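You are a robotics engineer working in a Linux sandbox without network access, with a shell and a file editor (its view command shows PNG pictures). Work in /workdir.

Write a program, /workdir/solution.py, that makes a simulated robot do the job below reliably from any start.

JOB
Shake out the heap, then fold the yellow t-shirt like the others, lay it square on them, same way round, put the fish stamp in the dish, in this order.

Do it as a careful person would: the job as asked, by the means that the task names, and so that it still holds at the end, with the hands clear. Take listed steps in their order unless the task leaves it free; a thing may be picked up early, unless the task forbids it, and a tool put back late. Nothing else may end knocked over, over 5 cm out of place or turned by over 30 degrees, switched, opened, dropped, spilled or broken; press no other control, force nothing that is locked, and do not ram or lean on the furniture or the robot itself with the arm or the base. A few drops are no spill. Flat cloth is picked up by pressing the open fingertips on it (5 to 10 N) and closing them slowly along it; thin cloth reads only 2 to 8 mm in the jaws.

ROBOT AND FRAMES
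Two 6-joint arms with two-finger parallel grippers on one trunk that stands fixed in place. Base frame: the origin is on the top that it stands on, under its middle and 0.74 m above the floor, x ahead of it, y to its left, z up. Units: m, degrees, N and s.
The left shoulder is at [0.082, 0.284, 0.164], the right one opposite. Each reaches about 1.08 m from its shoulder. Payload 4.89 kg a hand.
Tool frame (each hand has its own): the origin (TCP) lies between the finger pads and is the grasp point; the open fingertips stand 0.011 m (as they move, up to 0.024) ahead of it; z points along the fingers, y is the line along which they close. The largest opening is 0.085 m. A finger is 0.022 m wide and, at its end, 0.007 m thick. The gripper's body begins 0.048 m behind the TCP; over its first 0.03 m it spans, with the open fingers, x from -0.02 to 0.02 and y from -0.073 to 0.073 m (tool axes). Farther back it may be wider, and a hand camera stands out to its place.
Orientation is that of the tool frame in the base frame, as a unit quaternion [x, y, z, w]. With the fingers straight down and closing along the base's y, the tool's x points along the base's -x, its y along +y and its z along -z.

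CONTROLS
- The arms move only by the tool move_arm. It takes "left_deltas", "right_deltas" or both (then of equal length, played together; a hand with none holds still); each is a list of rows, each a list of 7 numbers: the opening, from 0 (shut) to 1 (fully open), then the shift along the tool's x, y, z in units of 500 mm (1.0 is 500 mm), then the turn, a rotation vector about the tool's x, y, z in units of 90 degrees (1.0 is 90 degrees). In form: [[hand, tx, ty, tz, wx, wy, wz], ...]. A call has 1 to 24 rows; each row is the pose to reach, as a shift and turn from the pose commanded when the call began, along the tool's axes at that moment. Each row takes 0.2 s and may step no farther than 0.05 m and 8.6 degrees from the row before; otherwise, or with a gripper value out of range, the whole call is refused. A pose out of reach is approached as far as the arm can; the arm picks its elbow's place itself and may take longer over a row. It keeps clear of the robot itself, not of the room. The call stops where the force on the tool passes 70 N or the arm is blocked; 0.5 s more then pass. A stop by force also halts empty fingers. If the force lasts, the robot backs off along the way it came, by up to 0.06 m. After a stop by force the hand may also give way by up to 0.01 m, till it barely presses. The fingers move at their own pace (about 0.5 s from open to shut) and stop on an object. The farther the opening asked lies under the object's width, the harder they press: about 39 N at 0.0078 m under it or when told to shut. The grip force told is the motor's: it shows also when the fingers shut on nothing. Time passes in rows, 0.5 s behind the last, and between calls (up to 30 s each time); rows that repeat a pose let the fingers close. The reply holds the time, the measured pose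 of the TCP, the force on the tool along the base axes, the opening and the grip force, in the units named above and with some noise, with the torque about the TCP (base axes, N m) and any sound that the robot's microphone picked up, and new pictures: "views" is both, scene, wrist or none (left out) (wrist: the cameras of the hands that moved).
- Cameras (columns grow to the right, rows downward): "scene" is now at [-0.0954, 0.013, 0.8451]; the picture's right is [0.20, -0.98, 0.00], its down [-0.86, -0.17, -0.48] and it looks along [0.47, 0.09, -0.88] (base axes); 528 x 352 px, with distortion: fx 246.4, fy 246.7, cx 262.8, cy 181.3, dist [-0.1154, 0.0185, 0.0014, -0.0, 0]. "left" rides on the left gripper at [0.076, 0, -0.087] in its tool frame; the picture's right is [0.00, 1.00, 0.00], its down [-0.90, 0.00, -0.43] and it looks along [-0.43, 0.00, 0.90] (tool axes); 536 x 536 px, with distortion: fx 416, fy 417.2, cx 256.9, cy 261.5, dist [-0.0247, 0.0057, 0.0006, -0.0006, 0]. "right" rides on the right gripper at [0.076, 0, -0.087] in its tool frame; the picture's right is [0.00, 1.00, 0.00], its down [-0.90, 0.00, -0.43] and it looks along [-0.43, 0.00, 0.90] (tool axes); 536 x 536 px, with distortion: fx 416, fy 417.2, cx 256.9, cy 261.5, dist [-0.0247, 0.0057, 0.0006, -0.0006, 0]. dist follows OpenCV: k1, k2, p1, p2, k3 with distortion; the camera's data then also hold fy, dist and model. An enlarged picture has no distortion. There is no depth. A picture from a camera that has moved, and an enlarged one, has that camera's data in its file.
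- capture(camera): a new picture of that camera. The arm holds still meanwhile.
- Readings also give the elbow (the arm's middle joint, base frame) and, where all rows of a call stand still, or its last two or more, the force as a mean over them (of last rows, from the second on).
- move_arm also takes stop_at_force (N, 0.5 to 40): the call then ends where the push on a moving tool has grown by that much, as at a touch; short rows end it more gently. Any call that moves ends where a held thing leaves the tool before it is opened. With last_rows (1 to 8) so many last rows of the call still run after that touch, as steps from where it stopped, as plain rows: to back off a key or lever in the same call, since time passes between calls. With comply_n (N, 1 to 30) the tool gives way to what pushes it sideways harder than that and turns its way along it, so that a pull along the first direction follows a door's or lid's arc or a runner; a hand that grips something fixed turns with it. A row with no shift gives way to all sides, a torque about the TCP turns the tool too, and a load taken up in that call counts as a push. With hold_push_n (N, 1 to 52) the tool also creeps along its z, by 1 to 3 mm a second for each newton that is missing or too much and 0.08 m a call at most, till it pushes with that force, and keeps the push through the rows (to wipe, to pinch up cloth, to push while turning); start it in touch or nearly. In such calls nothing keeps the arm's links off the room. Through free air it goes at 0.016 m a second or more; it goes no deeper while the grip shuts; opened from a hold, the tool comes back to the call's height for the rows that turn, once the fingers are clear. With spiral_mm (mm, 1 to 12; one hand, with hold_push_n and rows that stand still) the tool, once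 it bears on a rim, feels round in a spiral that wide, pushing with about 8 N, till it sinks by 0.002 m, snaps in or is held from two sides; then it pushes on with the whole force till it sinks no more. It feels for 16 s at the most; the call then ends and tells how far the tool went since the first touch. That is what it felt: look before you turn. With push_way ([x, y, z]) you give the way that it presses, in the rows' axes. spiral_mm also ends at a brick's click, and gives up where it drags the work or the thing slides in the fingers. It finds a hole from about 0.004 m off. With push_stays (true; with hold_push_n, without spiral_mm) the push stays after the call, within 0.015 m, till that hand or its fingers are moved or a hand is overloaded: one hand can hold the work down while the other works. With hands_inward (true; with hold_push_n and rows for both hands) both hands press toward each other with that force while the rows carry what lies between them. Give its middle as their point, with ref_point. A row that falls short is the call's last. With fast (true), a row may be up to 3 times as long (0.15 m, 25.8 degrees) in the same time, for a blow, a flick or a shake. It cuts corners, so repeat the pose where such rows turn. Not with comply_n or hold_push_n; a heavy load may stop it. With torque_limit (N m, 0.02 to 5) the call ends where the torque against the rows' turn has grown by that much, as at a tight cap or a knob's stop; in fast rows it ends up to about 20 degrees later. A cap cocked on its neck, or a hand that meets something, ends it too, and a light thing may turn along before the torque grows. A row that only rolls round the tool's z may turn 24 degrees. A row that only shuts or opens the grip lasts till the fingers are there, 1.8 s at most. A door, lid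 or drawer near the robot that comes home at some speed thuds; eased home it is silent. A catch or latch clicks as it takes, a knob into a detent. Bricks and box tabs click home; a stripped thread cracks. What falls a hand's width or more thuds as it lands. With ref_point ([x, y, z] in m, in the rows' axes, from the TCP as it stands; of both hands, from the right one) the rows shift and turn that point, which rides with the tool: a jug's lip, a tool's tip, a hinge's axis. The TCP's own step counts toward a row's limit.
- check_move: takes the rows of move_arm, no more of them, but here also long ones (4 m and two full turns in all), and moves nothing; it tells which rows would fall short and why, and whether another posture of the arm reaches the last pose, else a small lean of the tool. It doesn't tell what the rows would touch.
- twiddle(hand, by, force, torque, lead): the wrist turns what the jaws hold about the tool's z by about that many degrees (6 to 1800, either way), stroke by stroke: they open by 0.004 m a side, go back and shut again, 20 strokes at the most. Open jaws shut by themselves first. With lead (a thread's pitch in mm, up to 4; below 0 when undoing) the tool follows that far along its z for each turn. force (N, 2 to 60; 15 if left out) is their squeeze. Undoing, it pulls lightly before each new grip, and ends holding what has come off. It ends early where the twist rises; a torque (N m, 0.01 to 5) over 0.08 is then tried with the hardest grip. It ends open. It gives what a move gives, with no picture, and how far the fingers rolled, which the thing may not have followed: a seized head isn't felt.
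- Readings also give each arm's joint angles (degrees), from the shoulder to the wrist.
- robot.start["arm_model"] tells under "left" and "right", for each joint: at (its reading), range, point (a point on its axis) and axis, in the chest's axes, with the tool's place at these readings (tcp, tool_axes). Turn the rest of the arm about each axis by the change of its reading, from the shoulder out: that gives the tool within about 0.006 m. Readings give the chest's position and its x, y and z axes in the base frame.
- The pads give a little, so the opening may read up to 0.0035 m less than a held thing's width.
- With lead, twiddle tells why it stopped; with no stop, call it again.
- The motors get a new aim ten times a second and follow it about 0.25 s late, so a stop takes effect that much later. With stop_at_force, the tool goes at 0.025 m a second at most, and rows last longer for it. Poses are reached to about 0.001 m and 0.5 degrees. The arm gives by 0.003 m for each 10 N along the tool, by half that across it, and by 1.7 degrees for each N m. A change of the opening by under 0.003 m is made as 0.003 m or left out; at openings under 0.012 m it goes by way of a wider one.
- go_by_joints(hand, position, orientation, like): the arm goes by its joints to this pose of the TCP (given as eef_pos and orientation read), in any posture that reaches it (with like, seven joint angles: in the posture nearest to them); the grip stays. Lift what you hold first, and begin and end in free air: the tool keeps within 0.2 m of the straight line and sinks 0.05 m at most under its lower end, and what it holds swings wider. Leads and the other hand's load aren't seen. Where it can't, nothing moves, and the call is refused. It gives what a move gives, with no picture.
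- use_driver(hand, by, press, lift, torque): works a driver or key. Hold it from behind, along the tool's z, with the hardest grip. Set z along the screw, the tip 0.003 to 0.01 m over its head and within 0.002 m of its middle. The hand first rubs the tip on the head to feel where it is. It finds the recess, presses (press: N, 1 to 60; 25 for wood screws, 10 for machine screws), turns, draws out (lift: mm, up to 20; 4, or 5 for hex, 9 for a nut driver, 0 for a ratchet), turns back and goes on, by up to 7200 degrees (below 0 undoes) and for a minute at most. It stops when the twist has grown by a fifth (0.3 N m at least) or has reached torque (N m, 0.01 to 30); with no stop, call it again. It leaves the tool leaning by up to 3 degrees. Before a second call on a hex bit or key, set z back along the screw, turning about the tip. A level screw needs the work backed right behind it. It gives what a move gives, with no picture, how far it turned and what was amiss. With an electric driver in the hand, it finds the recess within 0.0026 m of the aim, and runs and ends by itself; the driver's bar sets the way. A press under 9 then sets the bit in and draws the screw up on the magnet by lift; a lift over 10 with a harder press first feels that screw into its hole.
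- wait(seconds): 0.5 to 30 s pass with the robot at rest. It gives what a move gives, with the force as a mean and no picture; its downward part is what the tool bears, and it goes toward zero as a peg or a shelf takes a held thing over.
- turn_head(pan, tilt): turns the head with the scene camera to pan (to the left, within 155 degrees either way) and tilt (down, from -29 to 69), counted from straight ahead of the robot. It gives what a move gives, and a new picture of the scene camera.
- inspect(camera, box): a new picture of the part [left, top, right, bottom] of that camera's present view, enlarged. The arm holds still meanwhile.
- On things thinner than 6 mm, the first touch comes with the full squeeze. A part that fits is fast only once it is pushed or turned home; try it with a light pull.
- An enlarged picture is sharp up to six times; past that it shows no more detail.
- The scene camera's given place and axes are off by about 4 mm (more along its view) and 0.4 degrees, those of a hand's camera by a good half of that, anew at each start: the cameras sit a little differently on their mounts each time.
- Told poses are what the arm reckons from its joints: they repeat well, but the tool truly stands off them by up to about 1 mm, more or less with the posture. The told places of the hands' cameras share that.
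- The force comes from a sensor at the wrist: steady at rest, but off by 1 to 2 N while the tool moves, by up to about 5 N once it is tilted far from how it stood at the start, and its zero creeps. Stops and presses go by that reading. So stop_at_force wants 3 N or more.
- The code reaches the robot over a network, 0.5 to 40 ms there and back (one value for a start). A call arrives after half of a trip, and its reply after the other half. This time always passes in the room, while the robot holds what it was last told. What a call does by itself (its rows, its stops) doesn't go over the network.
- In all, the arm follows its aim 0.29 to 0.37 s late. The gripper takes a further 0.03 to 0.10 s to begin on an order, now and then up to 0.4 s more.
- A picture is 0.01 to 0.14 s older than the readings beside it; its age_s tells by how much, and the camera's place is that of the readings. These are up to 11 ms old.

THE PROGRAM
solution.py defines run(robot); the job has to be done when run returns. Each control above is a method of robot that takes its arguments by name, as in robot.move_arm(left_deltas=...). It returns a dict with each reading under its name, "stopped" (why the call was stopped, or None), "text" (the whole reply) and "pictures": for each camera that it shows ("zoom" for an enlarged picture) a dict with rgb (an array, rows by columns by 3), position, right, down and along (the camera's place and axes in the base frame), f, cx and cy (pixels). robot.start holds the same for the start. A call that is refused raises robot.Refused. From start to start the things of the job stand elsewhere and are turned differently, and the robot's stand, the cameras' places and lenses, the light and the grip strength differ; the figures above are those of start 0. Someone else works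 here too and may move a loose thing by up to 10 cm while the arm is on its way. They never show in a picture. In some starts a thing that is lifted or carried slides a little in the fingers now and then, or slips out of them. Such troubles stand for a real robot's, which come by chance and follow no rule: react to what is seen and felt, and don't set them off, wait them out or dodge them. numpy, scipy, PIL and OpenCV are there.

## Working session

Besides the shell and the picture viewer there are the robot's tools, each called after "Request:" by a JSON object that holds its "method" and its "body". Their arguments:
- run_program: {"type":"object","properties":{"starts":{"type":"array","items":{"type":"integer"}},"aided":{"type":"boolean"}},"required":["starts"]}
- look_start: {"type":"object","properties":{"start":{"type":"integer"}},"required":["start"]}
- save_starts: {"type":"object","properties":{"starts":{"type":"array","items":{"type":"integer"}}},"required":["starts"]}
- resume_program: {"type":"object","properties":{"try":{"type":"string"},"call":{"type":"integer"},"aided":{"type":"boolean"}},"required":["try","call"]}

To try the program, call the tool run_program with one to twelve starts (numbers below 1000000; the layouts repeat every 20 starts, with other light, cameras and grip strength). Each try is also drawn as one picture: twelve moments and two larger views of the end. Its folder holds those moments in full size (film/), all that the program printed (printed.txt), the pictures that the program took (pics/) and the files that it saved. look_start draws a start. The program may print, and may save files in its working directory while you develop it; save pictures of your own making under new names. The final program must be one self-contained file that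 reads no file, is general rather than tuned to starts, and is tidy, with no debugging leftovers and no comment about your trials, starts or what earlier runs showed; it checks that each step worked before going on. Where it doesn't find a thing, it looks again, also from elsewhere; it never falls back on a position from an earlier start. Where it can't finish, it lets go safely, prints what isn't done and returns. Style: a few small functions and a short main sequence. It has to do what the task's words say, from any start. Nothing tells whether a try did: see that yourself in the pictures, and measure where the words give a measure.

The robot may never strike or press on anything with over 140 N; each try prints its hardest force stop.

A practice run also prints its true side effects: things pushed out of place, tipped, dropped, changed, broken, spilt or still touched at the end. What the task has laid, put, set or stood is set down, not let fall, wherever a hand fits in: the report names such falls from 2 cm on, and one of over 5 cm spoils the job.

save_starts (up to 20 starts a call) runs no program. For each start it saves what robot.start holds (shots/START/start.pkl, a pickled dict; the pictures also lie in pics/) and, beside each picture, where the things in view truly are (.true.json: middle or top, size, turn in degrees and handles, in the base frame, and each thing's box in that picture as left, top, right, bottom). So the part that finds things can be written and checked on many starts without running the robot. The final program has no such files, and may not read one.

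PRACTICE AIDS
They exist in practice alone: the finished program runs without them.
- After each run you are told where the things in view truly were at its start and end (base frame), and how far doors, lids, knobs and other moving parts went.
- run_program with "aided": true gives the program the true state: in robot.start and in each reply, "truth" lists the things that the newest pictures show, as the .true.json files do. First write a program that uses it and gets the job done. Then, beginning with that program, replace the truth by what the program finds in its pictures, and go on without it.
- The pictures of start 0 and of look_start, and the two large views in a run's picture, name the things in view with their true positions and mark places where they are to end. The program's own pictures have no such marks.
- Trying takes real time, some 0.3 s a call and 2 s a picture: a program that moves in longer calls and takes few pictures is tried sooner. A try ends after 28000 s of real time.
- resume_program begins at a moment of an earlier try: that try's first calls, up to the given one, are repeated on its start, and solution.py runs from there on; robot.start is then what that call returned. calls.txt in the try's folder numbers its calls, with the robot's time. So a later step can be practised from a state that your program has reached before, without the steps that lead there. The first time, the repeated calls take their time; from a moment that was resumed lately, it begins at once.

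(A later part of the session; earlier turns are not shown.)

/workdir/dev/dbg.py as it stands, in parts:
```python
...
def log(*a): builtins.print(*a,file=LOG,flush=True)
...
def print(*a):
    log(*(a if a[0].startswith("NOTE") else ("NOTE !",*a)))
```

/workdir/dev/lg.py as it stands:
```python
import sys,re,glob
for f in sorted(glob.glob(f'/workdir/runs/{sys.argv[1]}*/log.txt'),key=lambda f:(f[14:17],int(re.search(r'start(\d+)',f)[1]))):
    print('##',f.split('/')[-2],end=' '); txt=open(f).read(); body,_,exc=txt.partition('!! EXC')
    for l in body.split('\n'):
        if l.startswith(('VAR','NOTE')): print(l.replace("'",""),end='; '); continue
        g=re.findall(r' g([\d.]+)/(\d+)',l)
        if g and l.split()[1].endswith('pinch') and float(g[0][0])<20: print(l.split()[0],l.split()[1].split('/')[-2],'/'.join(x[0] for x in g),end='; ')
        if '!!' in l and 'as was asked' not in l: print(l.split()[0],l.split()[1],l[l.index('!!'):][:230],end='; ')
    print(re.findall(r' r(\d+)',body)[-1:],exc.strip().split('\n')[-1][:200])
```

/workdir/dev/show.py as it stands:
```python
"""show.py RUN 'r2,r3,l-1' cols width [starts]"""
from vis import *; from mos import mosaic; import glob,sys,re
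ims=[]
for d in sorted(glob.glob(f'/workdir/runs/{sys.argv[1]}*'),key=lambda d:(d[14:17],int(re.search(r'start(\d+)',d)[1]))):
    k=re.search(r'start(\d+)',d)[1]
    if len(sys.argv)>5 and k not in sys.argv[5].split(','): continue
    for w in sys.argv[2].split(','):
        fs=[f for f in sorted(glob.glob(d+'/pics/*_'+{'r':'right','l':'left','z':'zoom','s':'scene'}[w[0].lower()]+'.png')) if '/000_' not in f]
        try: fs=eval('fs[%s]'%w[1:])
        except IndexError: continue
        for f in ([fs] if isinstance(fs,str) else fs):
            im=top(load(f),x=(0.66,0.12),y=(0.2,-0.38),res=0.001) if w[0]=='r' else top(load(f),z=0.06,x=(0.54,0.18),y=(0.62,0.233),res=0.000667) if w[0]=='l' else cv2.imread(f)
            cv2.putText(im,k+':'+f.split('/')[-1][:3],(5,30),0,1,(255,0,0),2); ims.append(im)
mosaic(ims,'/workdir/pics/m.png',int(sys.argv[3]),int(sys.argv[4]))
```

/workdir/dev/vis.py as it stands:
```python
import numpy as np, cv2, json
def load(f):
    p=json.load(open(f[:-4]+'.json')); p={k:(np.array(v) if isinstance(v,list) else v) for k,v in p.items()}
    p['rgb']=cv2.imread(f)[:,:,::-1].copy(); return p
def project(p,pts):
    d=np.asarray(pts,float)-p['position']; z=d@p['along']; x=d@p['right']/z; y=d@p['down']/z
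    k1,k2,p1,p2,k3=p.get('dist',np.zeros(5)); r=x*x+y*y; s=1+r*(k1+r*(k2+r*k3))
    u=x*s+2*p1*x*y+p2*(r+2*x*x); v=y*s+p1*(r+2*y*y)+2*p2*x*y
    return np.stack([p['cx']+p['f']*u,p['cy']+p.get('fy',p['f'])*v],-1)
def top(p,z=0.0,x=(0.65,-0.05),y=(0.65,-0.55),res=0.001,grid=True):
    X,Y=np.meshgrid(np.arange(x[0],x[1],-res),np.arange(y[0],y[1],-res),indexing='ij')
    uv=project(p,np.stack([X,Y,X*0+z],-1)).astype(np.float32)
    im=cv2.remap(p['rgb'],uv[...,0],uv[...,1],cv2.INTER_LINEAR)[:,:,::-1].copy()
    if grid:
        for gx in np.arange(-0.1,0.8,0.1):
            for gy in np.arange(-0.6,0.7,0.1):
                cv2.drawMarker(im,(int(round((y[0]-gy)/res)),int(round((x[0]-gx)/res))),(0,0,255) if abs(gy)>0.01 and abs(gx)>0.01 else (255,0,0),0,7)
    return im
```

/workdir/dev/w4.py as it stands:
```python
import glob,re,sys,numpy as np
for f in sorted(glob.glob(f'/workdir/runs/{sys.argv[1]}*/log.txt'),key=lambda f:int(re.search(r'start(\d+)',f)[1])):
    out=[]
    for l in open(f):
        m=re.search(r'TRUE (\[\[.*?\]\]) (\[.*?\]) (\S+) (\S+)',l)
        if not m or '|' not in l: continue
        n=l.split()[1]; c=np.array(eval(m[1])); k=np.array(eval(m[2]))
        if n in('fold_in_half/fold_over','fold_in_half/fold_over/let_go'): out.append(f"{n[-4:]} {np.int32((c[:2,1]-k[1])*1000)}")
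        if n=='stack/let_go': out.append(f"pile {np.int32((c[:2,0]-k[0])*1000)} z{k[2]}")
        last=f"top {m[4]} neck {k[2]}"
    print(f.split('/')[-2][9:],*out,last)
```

Request:
{"method": "run_program", "body": {"starts": [0,1,3,5,6,7,9,12,14,15,17,18], "aided": true}}

```text
start 0: the program ran to its end; ended at 176 s after 66 calls; force stops 0; side effects: none; picture: runs/027_start0/film.png
truly, at the start (base frame, m): yellow t-shirt middle [0.433, -0.096, 0.032], its own corners (two of the hem, then the upper outer ends) [[0.354, -0.1, 0.001], [0.426, -0.091, 0.001], [0.482, -0.194, 0.001], [0.378, -0.019, 0.001]], the middle of its top edge [0.517, -0.118, 0.005], 21% lying open; fish stamp middle [0.276, 0.21, 0.023], turned 90.0 degrees; dish top [0.416, 0.21, 0.013], turned 90.0 degrees; folded yellow t-shirt middle [0.371, 0.415, 0.04], turned 91.0 degrees; folded yellow t-shirt middle [0.361, 0.411, 0.019], turned 89.0 degrees; dish middle [0.416, 0.21, 0.017], turned 90.0 degrees; shirt board middle [0.366, 0.345, 0.005], turned 90.0 degrees
truly, at the end (base frame, m): yellow t-shirt middle [0.374, 0.41, 0.063], its own corners (two of the hem, then the upper outer ends) [[0.276, 0.385, 0.059], [0.271, 0.452, 0.066], [0.378, 0.461, 0.069], [0.373, 0.436, 0.063]], the middle of its top edge [0.273, 0.415, 0.057], 27% lying open; fish stamp middle [0.276, 0.21, 0.023], turned 90.0 degrees; dish top [0.416, 0.21, 0.013], turned 90.0 degrees; folded yellow t-shirt middle [0.371, 0.415, 0.04], turned 91.0 degrees; folded yellow t-shirt middle [0.361, 0.411, 0.019], turned 89.0 degrees; shirt board middle [0.366, 0.345, 0.005], turned 90.0 degrees; dish middle [0.416, 0.21, 0.017], turned 90.0 degrees

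start 1: the program ran to its end; ended at 190 s after 72 calls; force stops 0; side effects: none; picture: runs/027_start1/film.png
truly, at the start (base frame, m): yellow t-shirt middle [0.433, -0.096, 0.032], its own corners (two of the hem, then the upper outer ends) [[0.354, -0.1, 0.001], [0.426, -0.091, 0.001], [0.482, -0.194, 0.001], [0.378, -0.019, 0.001]], the middle of its top edge [0.517, -0.118, 0.005], 21% lying open; fish stamp middle [0.272, 0.213, 0.023], turned 94.0 degrees; dish top [0.412, 0.222, 0.013], turned 94.0 degrees; dish middle [0.412, 0.222, 0.017], turned 94.0 degrees; folded yellow t-shirt middle [0.353, 0.423, 0.04], turned 95.0 degrees; shirt board middle [0.353, 0.354, 0.005], turned 94.0 degrees; folded yellow t-shirt middle [0.341, 0.416, 0.019], turned 93.0 degrees
truly, at the end (base frame, m): yellow t-shirt middle [0.36, 0.429, 0.063], its own corners (two of the hem, then the upper outer ends) [[0.269, 0.379, 0.066], [0.275, 0.456, 0.067], [0.367, 0.444, 0.069], [0.358, 0.436, 0.065]], the middle of its top edge [0.256, 0.426, 0.057], 29% lying open; fish stamp middle [0.272, 0.213, 0.023], turned 94.0 degrees; dish top [0.412, 0.222, 0.013], turned 94.0 degrees; folded yellow t-shirt middle [0.353, 0.423, 0.04], turned 95.0 degrees; folded yellow t-shirt middle [0.341, 0.416, 0.019], turned 93.0 degrees; shirt board middle [0.353, 0.354, 0.005], turned 94.0 degrees; dish middle [0.412, 0.222, 0.017], turned 94.0 degrees

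start 3: the program ran to its end; ended at 172 s after 67 calls; force stops 0; side effects: none; picture: runs/027_start3/film.png
truly, at the start (base frame, m): yellow t-shirt middle [0.427, -0.114, 0.032], its own corners (two of the hem, then the upper outer ends) [[0.506, -0.11, 0.001], [0.434, -0.119, 0.001], [0.378, -0.016, 0.001], [0.482, -0.191, 0.001]], the middle of its top edge [0.343, -0.092, 0.005], 20% lying open; fish stamp middle [0.211, 0.265, 0.023], turned 72.0 degrees; dish top [0.344, 0.221, 0.013], turned 72.0 degrees; dish middle [0.344, 0.221, 0.017], turned 72.0 degrees; folded yellow t-shirt middle [0.365, 0.43, 0.04], turned 73.0 degrees; shirt board middle [0.339, 0.365, 0.005], turned 72.0 degrees; folded yellow t-shirt middle [0.356, 0.428, 0.019], turned 70.0 degrees
truly, at the end (base frame, m): yellow t-shirt middle [0.367, 0.425, 0.062], its own corners (two of the hem, then the upper outer ends) [[0.273, 0.429, 0.065], [0.281, 0.49, 0.062], [0.357, 0.496, 0.061], [0.351, 0.471, 0.06]], the middle of its top edge [0.267, 0.462, 0.055], 27% lying open; fish stamp middle [0.211, 0.265, 0.023], turned 72.0 degrees; dish top [0.344, 0.221, 0.013], turned 72.0 degrees; folded yellow t-shirt middle [0.365, 0.43, 0.04], turned 73.0 degrees; folded yellow t-shirt middle [0.356, 0.428, 0.019], turned 70.0 degrees; shirt board middle [0.339, 0.365, 0.005], turned 72.0 degrees; dish middle [0.344, 0.221, 0.017], turned 72.0 degrees

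start 5: the program ran to its end; ended at 193 s after 71 calls; force stops 0; side effects: none; picture: runs/027_start5/film.png
truly, at the start (base frame, m): yellow t-shirt middle [0.433, -0.096, 0.032], its own corners (two of the hem, then the upper outer ends) [[0.354, -0.1, 0.001], [0.426, -0.091, 0.001], [0.482, -0.194, 0.001], [0.378, -0.019, 0.001]], the middle of its top edge [0.517, -0.118, 0.005], 21% lying open; fish stamp middle [0.272, 0.241, 0.023], turned 86.0 degrees; dish top [0.412, 0.231, 0.013], turned 86.0 degrees; folded yellow t-shirt middle [0.381, 0.438, 0.04], turned 87.0 degrees; folded yellow t-shirt middle [0.371, 0.438, 0.019], turned 85.0 degrees; shirt board middle [0.371, 0.369, 0.005], turned 86.0 degrees; dish middle [0.412, 0.231, 0.017], turned 86.0 degrees
truly, at the end (base frame, m): yellow t-shirt middle [0.394, 0.437, 0.063], its own corners (two of the hem, then the upper outer ends) [[0.308, 0.406, 0.06], [0.32, 0.479, 0.062], [0.364, 0.506, 0.064], [0.397, 0.412, 0.055]], the middle of its top edge [0.289, 0.458, 0.052], 28% lying open; fish stamp middle [0.272, 0.241, 0.023], turned 86.0 degrees; dish top [0.412, 0.231, 0.013], turned 86.0 degrees; folded yellow t-shirt middle [0.381, 0.438, 0.04], turned 87.0 degrees; folded yellow t-shirt middle [0.371, 0.438, 0.019], turned 85.0 degrees; shirt board middle [0.371, 0.369, 0.005], turned 86.0 degrees; dish middle [0.412, 0.231, 0.017], turned 86.0 degrees

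start 6: the program ran to its end; ended at 178 s after 67 calls; force stops 0; side effects: none; picture: runs/027_start6/film.png
truly, at the start (base frame, m): yellow t-shirt middle [0.427, -0.114, 0.032], its own corners (two of the hem, then the upper outer ends) [[0.506, -0.11, 0.001], [0.434, -0.119, 0.001], [0.378, -0.016, 0.001], [0.482, -0.191, 0.001]], the middle of its top edge [0.343, -0.092, 0.005], 20% lying open; fish stamp middle [0.261, 0.236, 0.023], turned 83.0 degrees; dish top [0.4, 0.219, 0.013], turned 83.0 degrees; dish middle [0.4, 0.219, 0.017], turned 83.0 degrees; shirt board middle [0.367, 0.359, 0.005], turned 83.0 degrees; folded yellow t-shirt middle [0.381, 0.427, 0.04], turned 84.0 degrees
truly, at the end (base frame, m): yellow t-shirt middle [0.391, 0.425, 0.064], its own corners (two of the hem, then the upper outer ends) [[0.315, 0.403, 0.059], [0.314, 0.479, 0.06], [0.374, 0.457, 0.059], [0.357, 0.437, 0.056]], the middle of its top edge [0.281, 0.447, 0.052], 27% lying open; fish stamp middle [0.261, 0.236, 0.023], turned 83.0 degrees; dish top [0.4, 0.219, 0.013], turned 83.0 degrees; folded yellow t-shirt middle [0.38, 0.427, 0.04], turned 84.0 degrees; folded yellow t-shirt middle [0.371, 0.43, 0.019], turned 81.0 degrees; shirt board middle [0.367, 0.359, 0.005], turned 83.0 degrees; dish middle [0.4, 0.219, 0.017], turned 83.0 degrees

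start 7: the program ran to its end; ended at 190 s after 71 calls; force stops 0; side effects: none; picture: runs/027_start7/film.png
truly, at the start (base frame, m): yellow t-shirt middle [0.427, -0.114, 0.032], its own corners (two of the hem, then the upper outer ends) [[0.506, -0.11, 0.001], [0.434, -0.119, 0.001], [0.378, -0.016, 0.001], [0.482, -0.191, 0.001]], the middle of its top edge [0.343, -0.092, 0.005], 20% lying open; fish stamp middle [0.266, 0.211, 0.023], turned 95.0 degrees; dish top [0.405, 0.223, 0.013], turned 95.0 degrees; dish middle [0.405, 0.223, 0.017], turned 95.0 degrees; shirt board middle [0.344, 0.354, 0.005], turned 95.0 degrees
truly, at the end (base frame, m): yellow t-shirt middle [0.336, 0.408, 0.063], its own corners (two of the hem, then the upper outer ends) [[0.252, 0.394, 0.058], [0.253, 0.447, 0.06], [0.349, 0.443, 0.07], [0.325, 0.412, 0.065]], the middle of its top edge [0.236, 0.424, 0.052], 27% lying open; fish stamp middle [0.266, 0.211, 0.023], turned 95.0 degrees; dish top [0.405, 0.223, 0.013], turned 95.0 degrees; folded yellow t-shirt middle [0.343, 0.424, 0.04], turned 96.0 degrees; folded yellow t-shirt middle [0.331, 0.415, 0.019], turned 94.0 degrees; shirt board middle [0.344, 0.354, 0.005], turned 95.0 degrees; dish middle [0.405, 0.223, 0.017], turned 95.0 degrees

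start 9: the program ran to its end; ended at 182 s after 69 calls; force stops 0; side effects: none; picture: runs/027_start9/film.png
truly, at the start (base frame, m): yellow t-shirt middle [0.427, -0.114, 0.032], its own corners (two of the hem, then the upper outer ends) [[0.506, -0.11, 0.001], [0.434, -0.119, 0.001], [0.378, -0.016, 0.001], [0.482, -0.191, 0.001]], the middle of its top edge [0.343, -0.092, 0.005], 20% lying open; fish stamp middle [0.265, 0.252, 0.023], turned 82.0 degrees; dish top [0.404, 0.232, 0.013], turned 82.0 degrees; dish middle [0.404, 0.232, 0.017], turned 82.0 degrees; shirt board middle [0.373, 0.373, 0.005], turned 82.0 degrees; folded yellow t-shirt middle [0.388, 0.441, 0.04], turned 83.0 degrees; folded yellow t-shirt middle [0.378, 0.445, 0.019], turned 81.0 degrees
truly, at the end (base frame, m): yellow t-shirt middle [0.391, 0.433, 0.062], its own corners (two of the hem, then the upper outer ends) [[0.293, 0.421, 0.063], [0.299, 0.488, 0.06], [0.398, 0.472, 0.066], [0.385, 0.43, 0.06]], the middle of its top edge [0.292, 0.448, 0.058], 28% lying open; fish stamp middle [0.265, 0.252, 0.023], turned 82.0 degrees; dish top [0.404, 0.232, 0.013], turned 82.0 degrees; folded yellow t-shirt middle [0.388, 0.441, 0.04], turned 83.0 degrees; folded yellow t-shirt middle [0.378, 0.445, 0.019], turned 81.0 degrees; shirt board middle [0.373, 0.373, 0.005], turned 82.0 degrees; dish middle [0.404, 0.232, 0.017], turned 82.0 degrees

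start 12: the program ran to its end; ended at 178 s after 68 calls; force stops 0; side effects: none; picture: runs/027_start12/film.png
truly, at the start (base frame, m): yellow t-shirt middle [0.433, -0.096, 0.032], its own corners (two of the hem, then the upper outer ends) [[0.354, -0.1, 0.001], [0.426, -0.091, 0.001], [0.482, -0.194, 0.001], [0.378, -0.019, 0.001]], the middle of its top edge [0.517, -0.118, 0.005], 21% lying open; fish stamp middle [0.305, 0.204, 0.023], turned 100.0 degrees; dish top [0.443, 0.227, 0.013], turned 100.0 degrees; dish middle [0.443, 0.227, 0.017], turned 100.0 degrees; folded yellow t-shirt middle [0.364, 0.421, 0.04], turned 101.0 degrees; shirt board middle [0.371, 0.352, 0.005], turned 100.0 degrees; folded yellow t-shirt middle [0.354, 0.409, 0.019], turned 98.0 degrees
truly, at the end (base frame, m): yellow t-shirt middle [0.371, 0.431, 0.062], its own corners (two of the hem, then the upper outer ends) [[0.291, 0.37, 0.059], [0.264, 0.445, 0.064], [0.342, 0.514, 0.059], [0.364, 0.462, 0.06]], the middle of its top edge [0.27, 0.43, 0.058], 28% lying open; fish stamp middle [0.305, 0.204, 0.023], turned 100.0 degrees; dish top [0.443, 0.227, 0.013], turned 100.0 degrees; folded yellow t-shirt middle [0.364, 0.421, 0.04], turned 101.0 degrees; folded yellow t-shirt middle [0.354, 0.409, 0.019], turned 98.0 degrees; shirt board middle [0.371, 0.352, 0.005], turned 100.0 degrees; dish middle [0.443, 0.227, 0.017], turned 100.0 degrees

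start 14: the program ran to its end; ended at 197 s after 72 calls; force stops 0; side effects: none; picture: runs/027_start14/film.png
truly, at the start (base frame, m): yellow t-shirt middle [0.433, -0.096, 0.032], its own corners (two of the hem, then the upper outer ends) [[0.354, -0.1, 0.001], [0.426, -0.091, 0.001], [0.482, -0.194, 0.001], [0.378, -0.019, 0.001]], the middle of its top edge [0.517, -0.118, 0.005], 21% lying open; fish stamp middle [0.221, 0.22, 0.023], turned 83.0 degrees; dish top [0.36, 0.204, 0.013], turned 83.0 degrees; folded yellow t-shirt middle [0.339, 0.412, 0.04], turned 85.0 degrees; dish middle [0.36, 0.204, 0.017], turned 83.0 degrees; shirt board middle [0.326, 0.343, 0.005], turned 83.0 degrees; folded yellow t-shirt middle [0.329, 0.414, 0.019], turned 82.0 degrees
truly, at the end (base frame, m): yellow t-shirt middle [0.337, 0.406, 0.062], its own corners (two of the hem, then the upper outer ends) [[0.243, 0.374, 0.06], [0.247, 0.438, 0.061], [0.341, 0.436, 0.07], [0.331, 0.425, 0.058]], the middle of its top edge [0.24, 0.425, 0.063], 28% lying open; fish stamp middle [0.221, 0.22, 0.023], turned 83.0 degrees; dish top [0.36, 0.204, 0.013], turned 83.0 degrees; folded yellow t-shirt middle [0.339, 0.412, 0.04], turned 85.0 degrees; folded yellow t-shirt middle [0.329, 0.414, 0.019], turned 82.0 degrees; shirt board middle [0.326, 0.343, 0.005], turned 83.0 degrees; dish middle [0.36, 0.204, 0.017], turned 83.0 degrees

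start 15: the program ran to its end; ended at 183 s after 68 calls; force stops 0; side effects: none; picture: runs/027_start15/film.png
truly, at the start (base frame, m): yellow t-shirt middle [0.433, -0.096, 0.032], its own corners (two of the hem, then the upper outer ends) [[0.354, -0.1, 0.001], [0.426, -0.091, 0.001], [0.482, -0.194, 0.001], [0.378, -0.019, 0.001]], the middle of its top edge [0.517, -0.118, 0.005], 21% lying open; fish stamp middle [0.284, 0.228, 0.023], turned 96.0 degrees; dish top [0.423, 0.242, 0.013], turned 96.0 degrees; dish middle [0.423, 0.242, 0.017], turned 96.0 degrees; folded yellow t-shirt middle [0.357, 0.441, 0.04], turned 97.0 degrees; shirt board middle [0.36, 0.371, 0.005], turned 96.0 degrees; folded yellow t-shirt middle [0.346, 0.431, 0.019], turned 95.0 degrees
truly, at the end (base frame, m): yellow t-shirt middle [0.357, 0.444, 0.063], its own corners (two of the hem, then the upper outer ends) [[0.267, 0.391, 0.062], [0.261, 0.457, 0.06], [0.328, 0.484, 0.066], [0.366, 0.43, 0.055]], the middle of its top edge [0.254, 0.429, 0.057], 27% lying open; fish stamp middle [0.284, 0.228, 0.023], turned 96.0 degrees; dish top [0.423, 0.242, 0.013], turned 96.0 degrees; folded yellow t-shirt middle [0.357, 0.441, 0.04], turned 97.0 degrees; folded yellow t-shirt middle [0.346, 0.431, 0.019], turned 95.0 degrees; shirt board middle [0.36, 0.371, 0.005], turned 96.0 degrees; dish middle [0.423, 0.242, 0.017], turned 96.0 degrees

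start 17: the program ran to its end; ended at 180 s after 69 calls; force stops 0; side effects: none; picture: runs/027_start17/film.png
truly, at the start (base frame, m): yellow t-shirt middle [0.427, -0.114, 0.032], its own corners (two of the hem, then the upper outer ends) [[0.506, -0.11, 0.001], [0.434, -0.119, 0.001], [0.378, -0.016, 0.001], [0.482, -0.191, 0.001]], the middle of its top edge [0.343, -0.092, 0.005], 20% lying open; fish stamp middle [0.237, 0.259, 0.023], turned 79.0 degrees; dish top [0.375, 0.232, 0.013], turned 79.0 degrees; dish middle [0.375, 0.232, 0.017], turned 79.0 degrees; folded yellow t-shirt middle [0.37, 0.442, 0.04], turned 80.0 degrees; shirt board middle [0.351, 0.374, 0.005], turned 79.0 degrees
truly, at the end (base frame, m): yellow t-shirt middle [0.37, 0.441, 0.063], its own corners (two of the hem, then the upper outer ends) [[0.287, 0.409, 0.062], [0.279, 0.498, 0.06], [0.364, 0.451, 0.07], [0.369, 0.437, 0.066]], the middle of its top edge [0.269, 0.465, 0.057], 30% lying open; fish stamp middle [0.237, 0.259, 0.023], turned 79.0 degrees; dish top [0.375, 0.232, 0.013], turned 79.0 degrees; folded yellow t-shirt middle [0.37, 0.442, 0.04], turned 80.0 degrees; folded yellow t-shirt middle [0.36, 0.444, 0.019], turned 78.0 degrees; shirt board middle [0.351, 0.374, 0.005], turned 79.0 degrees; dish middle [0.375, 0.232, 0.017], turned 79.0 degrees

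start 18: the program ran to its end; ended at 170 s after 65 calls; force stops 0; side effects: none; picture: runs/027_start18/film.png
truly, at the start (base frame, m): yellow t-shirt middle [0.427, -0.114, 0.032], its own corners (two of the hem, then the upper outer ends) [[0.506, -0.11, 0.001], [0.434, -0.119, 0.001], [0.378, -0.016, 0.001], [0.482, -0.191, 0.001]], the middle of its top edge [0.343, -0.092, 0.005], 20% lying open; fish stamp middle [0.211, 0.255, 0.023], turned 76.0 degrees; dish top [0.347, 0.221, 0.013], turned 76.0 degrees; dish middle [0.347, 0.221, 0.017], turned 76.0 degrees; folded yellow t-shirt middle [0.353, 0.43, 0.04], turned 77.0 degrees; shirt board middle [0.331, 0.364, 0.005], turned 76.0 degrees; folded yellow t-shirt middle [0.344, 0.431, 0.019], turned 74.0 degrees
truly, at the end (base frame, m): yellow t-shirt middle [0.354, 0.423, 0.062], its own corners (two of the hem, then the upper outer ends) [[0.258, 0.425, 0.057], [0.266, 0.484, 0.064], [0.344, 0.482, 0.062], [0.35, 0.444, 0.058]], the middle of its top edge [0.251, 0.463, 0.056], 29% lying open; fish stamp middle [0.211, 0.255, 0.023], turned 76.0 degrees; dish top [0.347, 0.221, 0.013], turned 76.0 degrees; folded yellow t-shirt middle [0.353, 0.43, 0.04], turned 77.0 degrees; folded yellow t-shirt middle [0.344, 0.431, 0.019], turned 74.0 degrees; shirt board middle [0.331, 0.364, 0.005], turned 76.0 degrees; dish middle [0.347, 0.221, 0.017], turned 76.0 degrees
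```

```bash
cd /workdir; python3 dev/lg.py 027 | sed 's/ 6 spread.*fold_over \([0-9./]*\); NOTE/ \1/' | cut -c1-420; python3 dev/w4.py 027; grep BOX runs/027_start[03]/log.txt; python3 dev/show.py 027 'l2,l3' 6 300
```

```text
## 027_start0 VAR 0 {BITE: 0.051, RISE: 0.4}; 3.2/2.9 [0.219 0.186 0.19  0.192]; 49 stack 8.8/6.8; 50 stack 6.8/6.8; 51 stack 6.8/6.8; NOTE lift 0.0065 0.0059; NOTE end 0.0065 0.0052; NOTE off [ 8 -8 -8 -7]; ['1544'] 
## 027_start1 VAR 1 {BITE: 0.051, RISE: 0.4}; 3.2/3.7 [0.226 0.193 0.195 0.2  ]; 57 stack 8.5/8.0; NOTE lift 0.0076 0.0064; NOTE end 0.0071 0.0064; NOTE off [ 6  0 -2 13]; ['1600'] 
## 027_start3 VAR 3 {BITE: 0.054, RISE: 0.4}; 3.7/3.0 [0.225 0.188 0.192 0.194]; 52 stack 8.1/8.5; NOTE lift 0.007 0.0067; NOTE end 0.0067 0.0063; NOTE off [ 3 -4 -7 -2]; ['1446'] 
## 027_start5 VAR 5 {BITE: 0.051, RISE: 1}; 4.8/2.0 [0.229 0.188 0.19  0.193]; 53 stack 8.0/4.1; 54 stack 8.0/23.9; 55 stack 8.0/64.8; 56 stack 8.0/6.4; NOTE lift 0.0071 0.0043; NOTE end 0.0064 0.0041; NOTE off [ 7 -3  2  0]; ['1577'] 
## 027_start6 VAR 6 {BITE: 0.054, RISE: 0.4}; 1.5/1.5 [0.233 0.192 0.194 0.196]; 52 stack 5.2/6.9; NOTE lift 0.0052 0.0064; NOTE end 0.0048 0.006; NOTE off [ 6 -1 -2  3]; ['1460'] 
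## 027_start7 VAR 7 {BITE: 0.054, RISE: 0.4}; 3.5/4.0 [0.222 0.182 0.192 0.193]; 56 stack 7.2/8.8; NOTE lift 0.0061 0.008; NOTE end 0.0051 0.0077; NOTE off [ -8 -21  -6 -12]; ['1656'] 
## 027_start9 VAR 9 {BITE: 0.051, RISE: 0.4}; 3.6/3.6 [0.222 0.194 0.198 0.201]; 54 stack 6.7/6.7; NOTE lift 0.006 0.006; NOTE end 0.006 0.0053; NOTE off [  0 -15  -3   0]; ['1612'] 
## 027_start12 VAR 12 {BITE: 0.051, RISE: 0.4}; 3.2/4.0 [0.226 0.19  0.193 0.203]; 53 stack 8.3/7.2; NOTE lift 0.0072 0.0068; NOTE end 0.0068 0.0065; NOTE off [ 0 -1 -5 16]; ['1558'] 
## 027_start14 VAR 14 {BITE: 0.054, RISE: 1}; 3.6/3.6 [0.224 0.194 0.194 0.198]; 57 stack 8.9/9.2; NOTE lift 0.0076 0.0076; NOTE end 0.0076 0.0076; NOTE off [ 5 -8 -6  1]; ['1697'] 
## 027_start15 VAR 15 {BITE: 0.054, RISE: 0.4}; 4.4/4.4 [0.223 0.189 0.191 0.194]; 53 stack 8.0/8.0; NOTE lift 0.0076 0.0072; NOTE end 0.0072 0.0068; NOTE off [-3  0 -7 10]; ['1553'] 
## 027_start17 VAR 17 {BITE: 0.051, RISE: 1}; 3.6/2.4 [0.226 0.204 0.212 0.213]; 54 stack 8.4/7.6; NOTE lift 0.0076 0.0072; NOTE end 0.0072 0.0068; NOTE off [ 0 -9 -7 15]; ['1563'] 
## 027_start18 VAR 18 {BITE: 0.054, RISE: 0.4}; 2.3/3.2 [0.221 0.196 0.2   0.207]; 50 stack 6.7/8.1; NOTE lift 0.0067 0.0072; NOTE end 0.0064 0.0072; NOTE off [  1 -15  -6   0]; ['1419'] 
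0 over [27 27] pile [ 3 -2] z0.057 top 0.084 neck 0.057
1 over [38 33] pile [ 9 17] z0.057 top 0.081 neck 0.057
3 over [36 52] pile [ 4 10] z0.058 top 0.082 neck 0.055
5 over [41 42] pile [19 31] z0.052 top 0.083 neck 0.052
6 over [54 46] pile [30 29] z0.053 top 0.089 neck 0.052
7 over [27 28] pile [-3 -1] z0.062 top 0.085 neck 0.052
9 over [31 47] pile [-16 -10] z0.102 top 0.082 neck 0.058
12 over [33 35] pile [17 -9] z0.068 top 0.084 neck 0.058
14 over [31 35] pile [1 5] z0.063 top 0.086 neck 0.063
15 over [29 34] pile [13  7] z0.059 top 0.083 neck 0.057
17 over [40 37] pile [16  9] z0.058 top 0.084 neck 0.057
18 over [34 54] pile [ 7 15] z0.062 top 0.081 neck 0.056
runs/027_start0/log.txt:BOX [[[0.473, 0.497, 0.059], [0.267, 0.498, 0.06], [0.259, 0.328, 0.056], [0.462, 0.309, 0.05]], [([0.371, 0.415, 0.04], 91.0), ([0.361, 0.411, 0.019], 89.0)]]
runs/027_start3/log.txt:BOX [[[0.486, 0.486, 0.063], [0.298, 0.542, 0.06], [0.237, 0.372, 0.055], [0.422, 0.303, 0.06]], [([0.365, 0.43, 0.04], 73.0), ([0.356, 0.428, 0.019], 70.0)]]
```

View /workdir/pics/m.png

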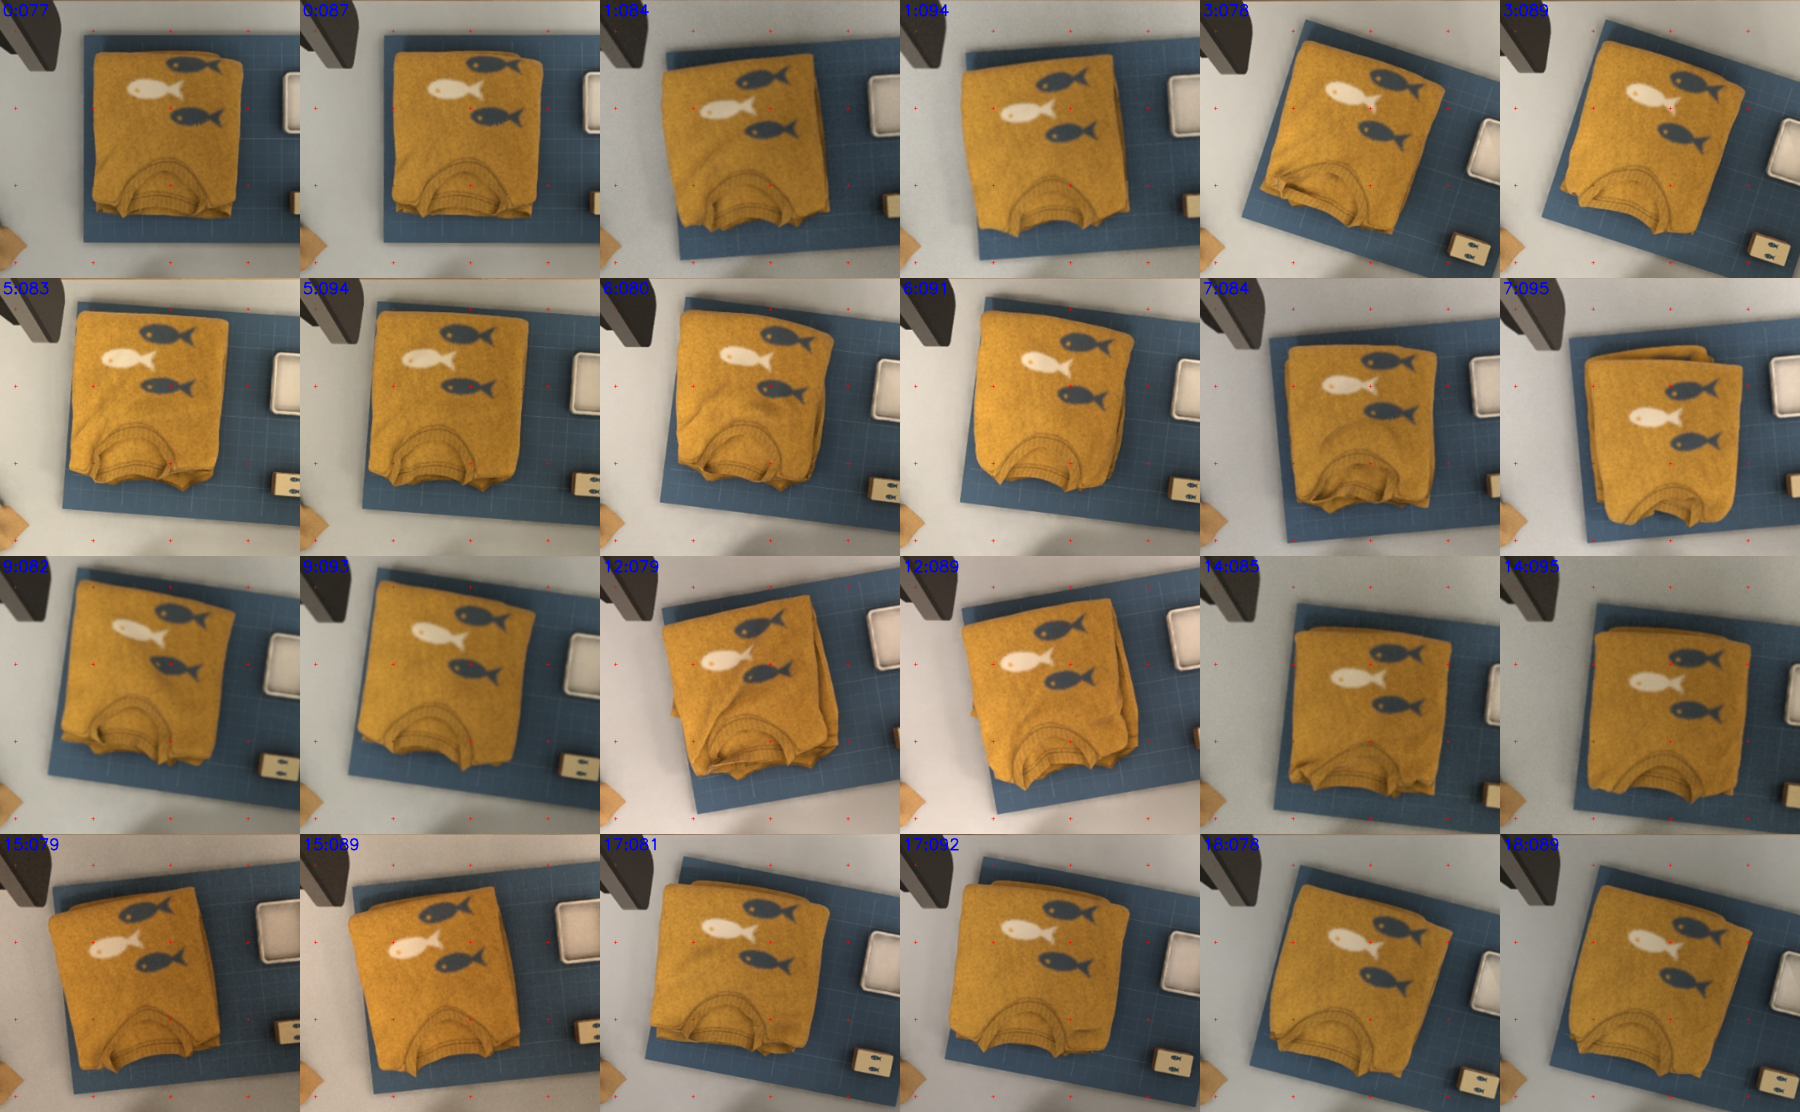

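```bash
cd /workdir; cp dev/sol.py dev/sol_027.py; cat > dev/b1.py <<'E'
import glob,re,sys,numpy as np
A=[]
for f in sorted(glob.glob(f'/workdir/runs/{sys.argv[1]}*/log.txt'),key=lambda f:int(re.search(r'start(\d+)',f)[1])):
    L=[l for l in open(f) if l.startswith('BOX')]
    if not L: continue
    c,p=eval(L[-1][4:]); (m,yaw)=max(p,key=lambda p:p[0][2]); a=np.radians(yaw-90); F=np.array([[np.cos(a),np.sin(a)],[-np.sin(a),np.cos(a)]])
    l=(np.array(c)[:,:2]-m[:2])@F.T; l=np.array(sorted(l,key=lambda v:(v[0]>0,v[1]>0))); d=l-np.sign(l)*[0.1145,0.0945]; A.append(d)
    print(f.split('/')[-2][9:].ljust(3),*np.int32(d*1000))
print('near-right near-left far-right far-left'); print(np.round(np.mean(A,0)*1000).ravel(),np.round(np.std(A,0)*1000).ravel())
E
python3 dev/b1.py 027; python3 dev/show.py 027 'r3,r4,r5,r6' 8 240 12,7,17,5,6,18
```

```text
0   [0 9] [11 -9] [-25 -13] [-11 -14]
1   [20  1] [14  1] [-9  5] [-14   5]
3   [9 1] [17 -6] [-22 -10] [-15  -5]
5   [27  3] [22 -4] [-5 -5] [-1 -7]
6   [18 13] [ 24 -13] [-18   0] [-14   1]
7   [-14  20] [  3 -24] [-47 -28] [-20 -22]
9   [16 -9] [18 -5] [-24 -18] [-8 -8]
12  [25  4] [20  2] [-14   1] [-11   3]
14  [12 -6] [  7 -16] [-21  -8] [-22  -7]
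15  [12  1] [  4 -10] [-9  8] [-25   8]
17  [24 -9] [ 3 -4] [-22 -10] [-26  11]
18  [3 1] [ 17 -10] [-25 -22] [ -9 -10]
near-right near-left far-right far-left
[ 13.   3.  14.  -9. -21.  -9. -15.  -4.] [12.  9.  7.  7. 11. 11.  7. 10.]
```

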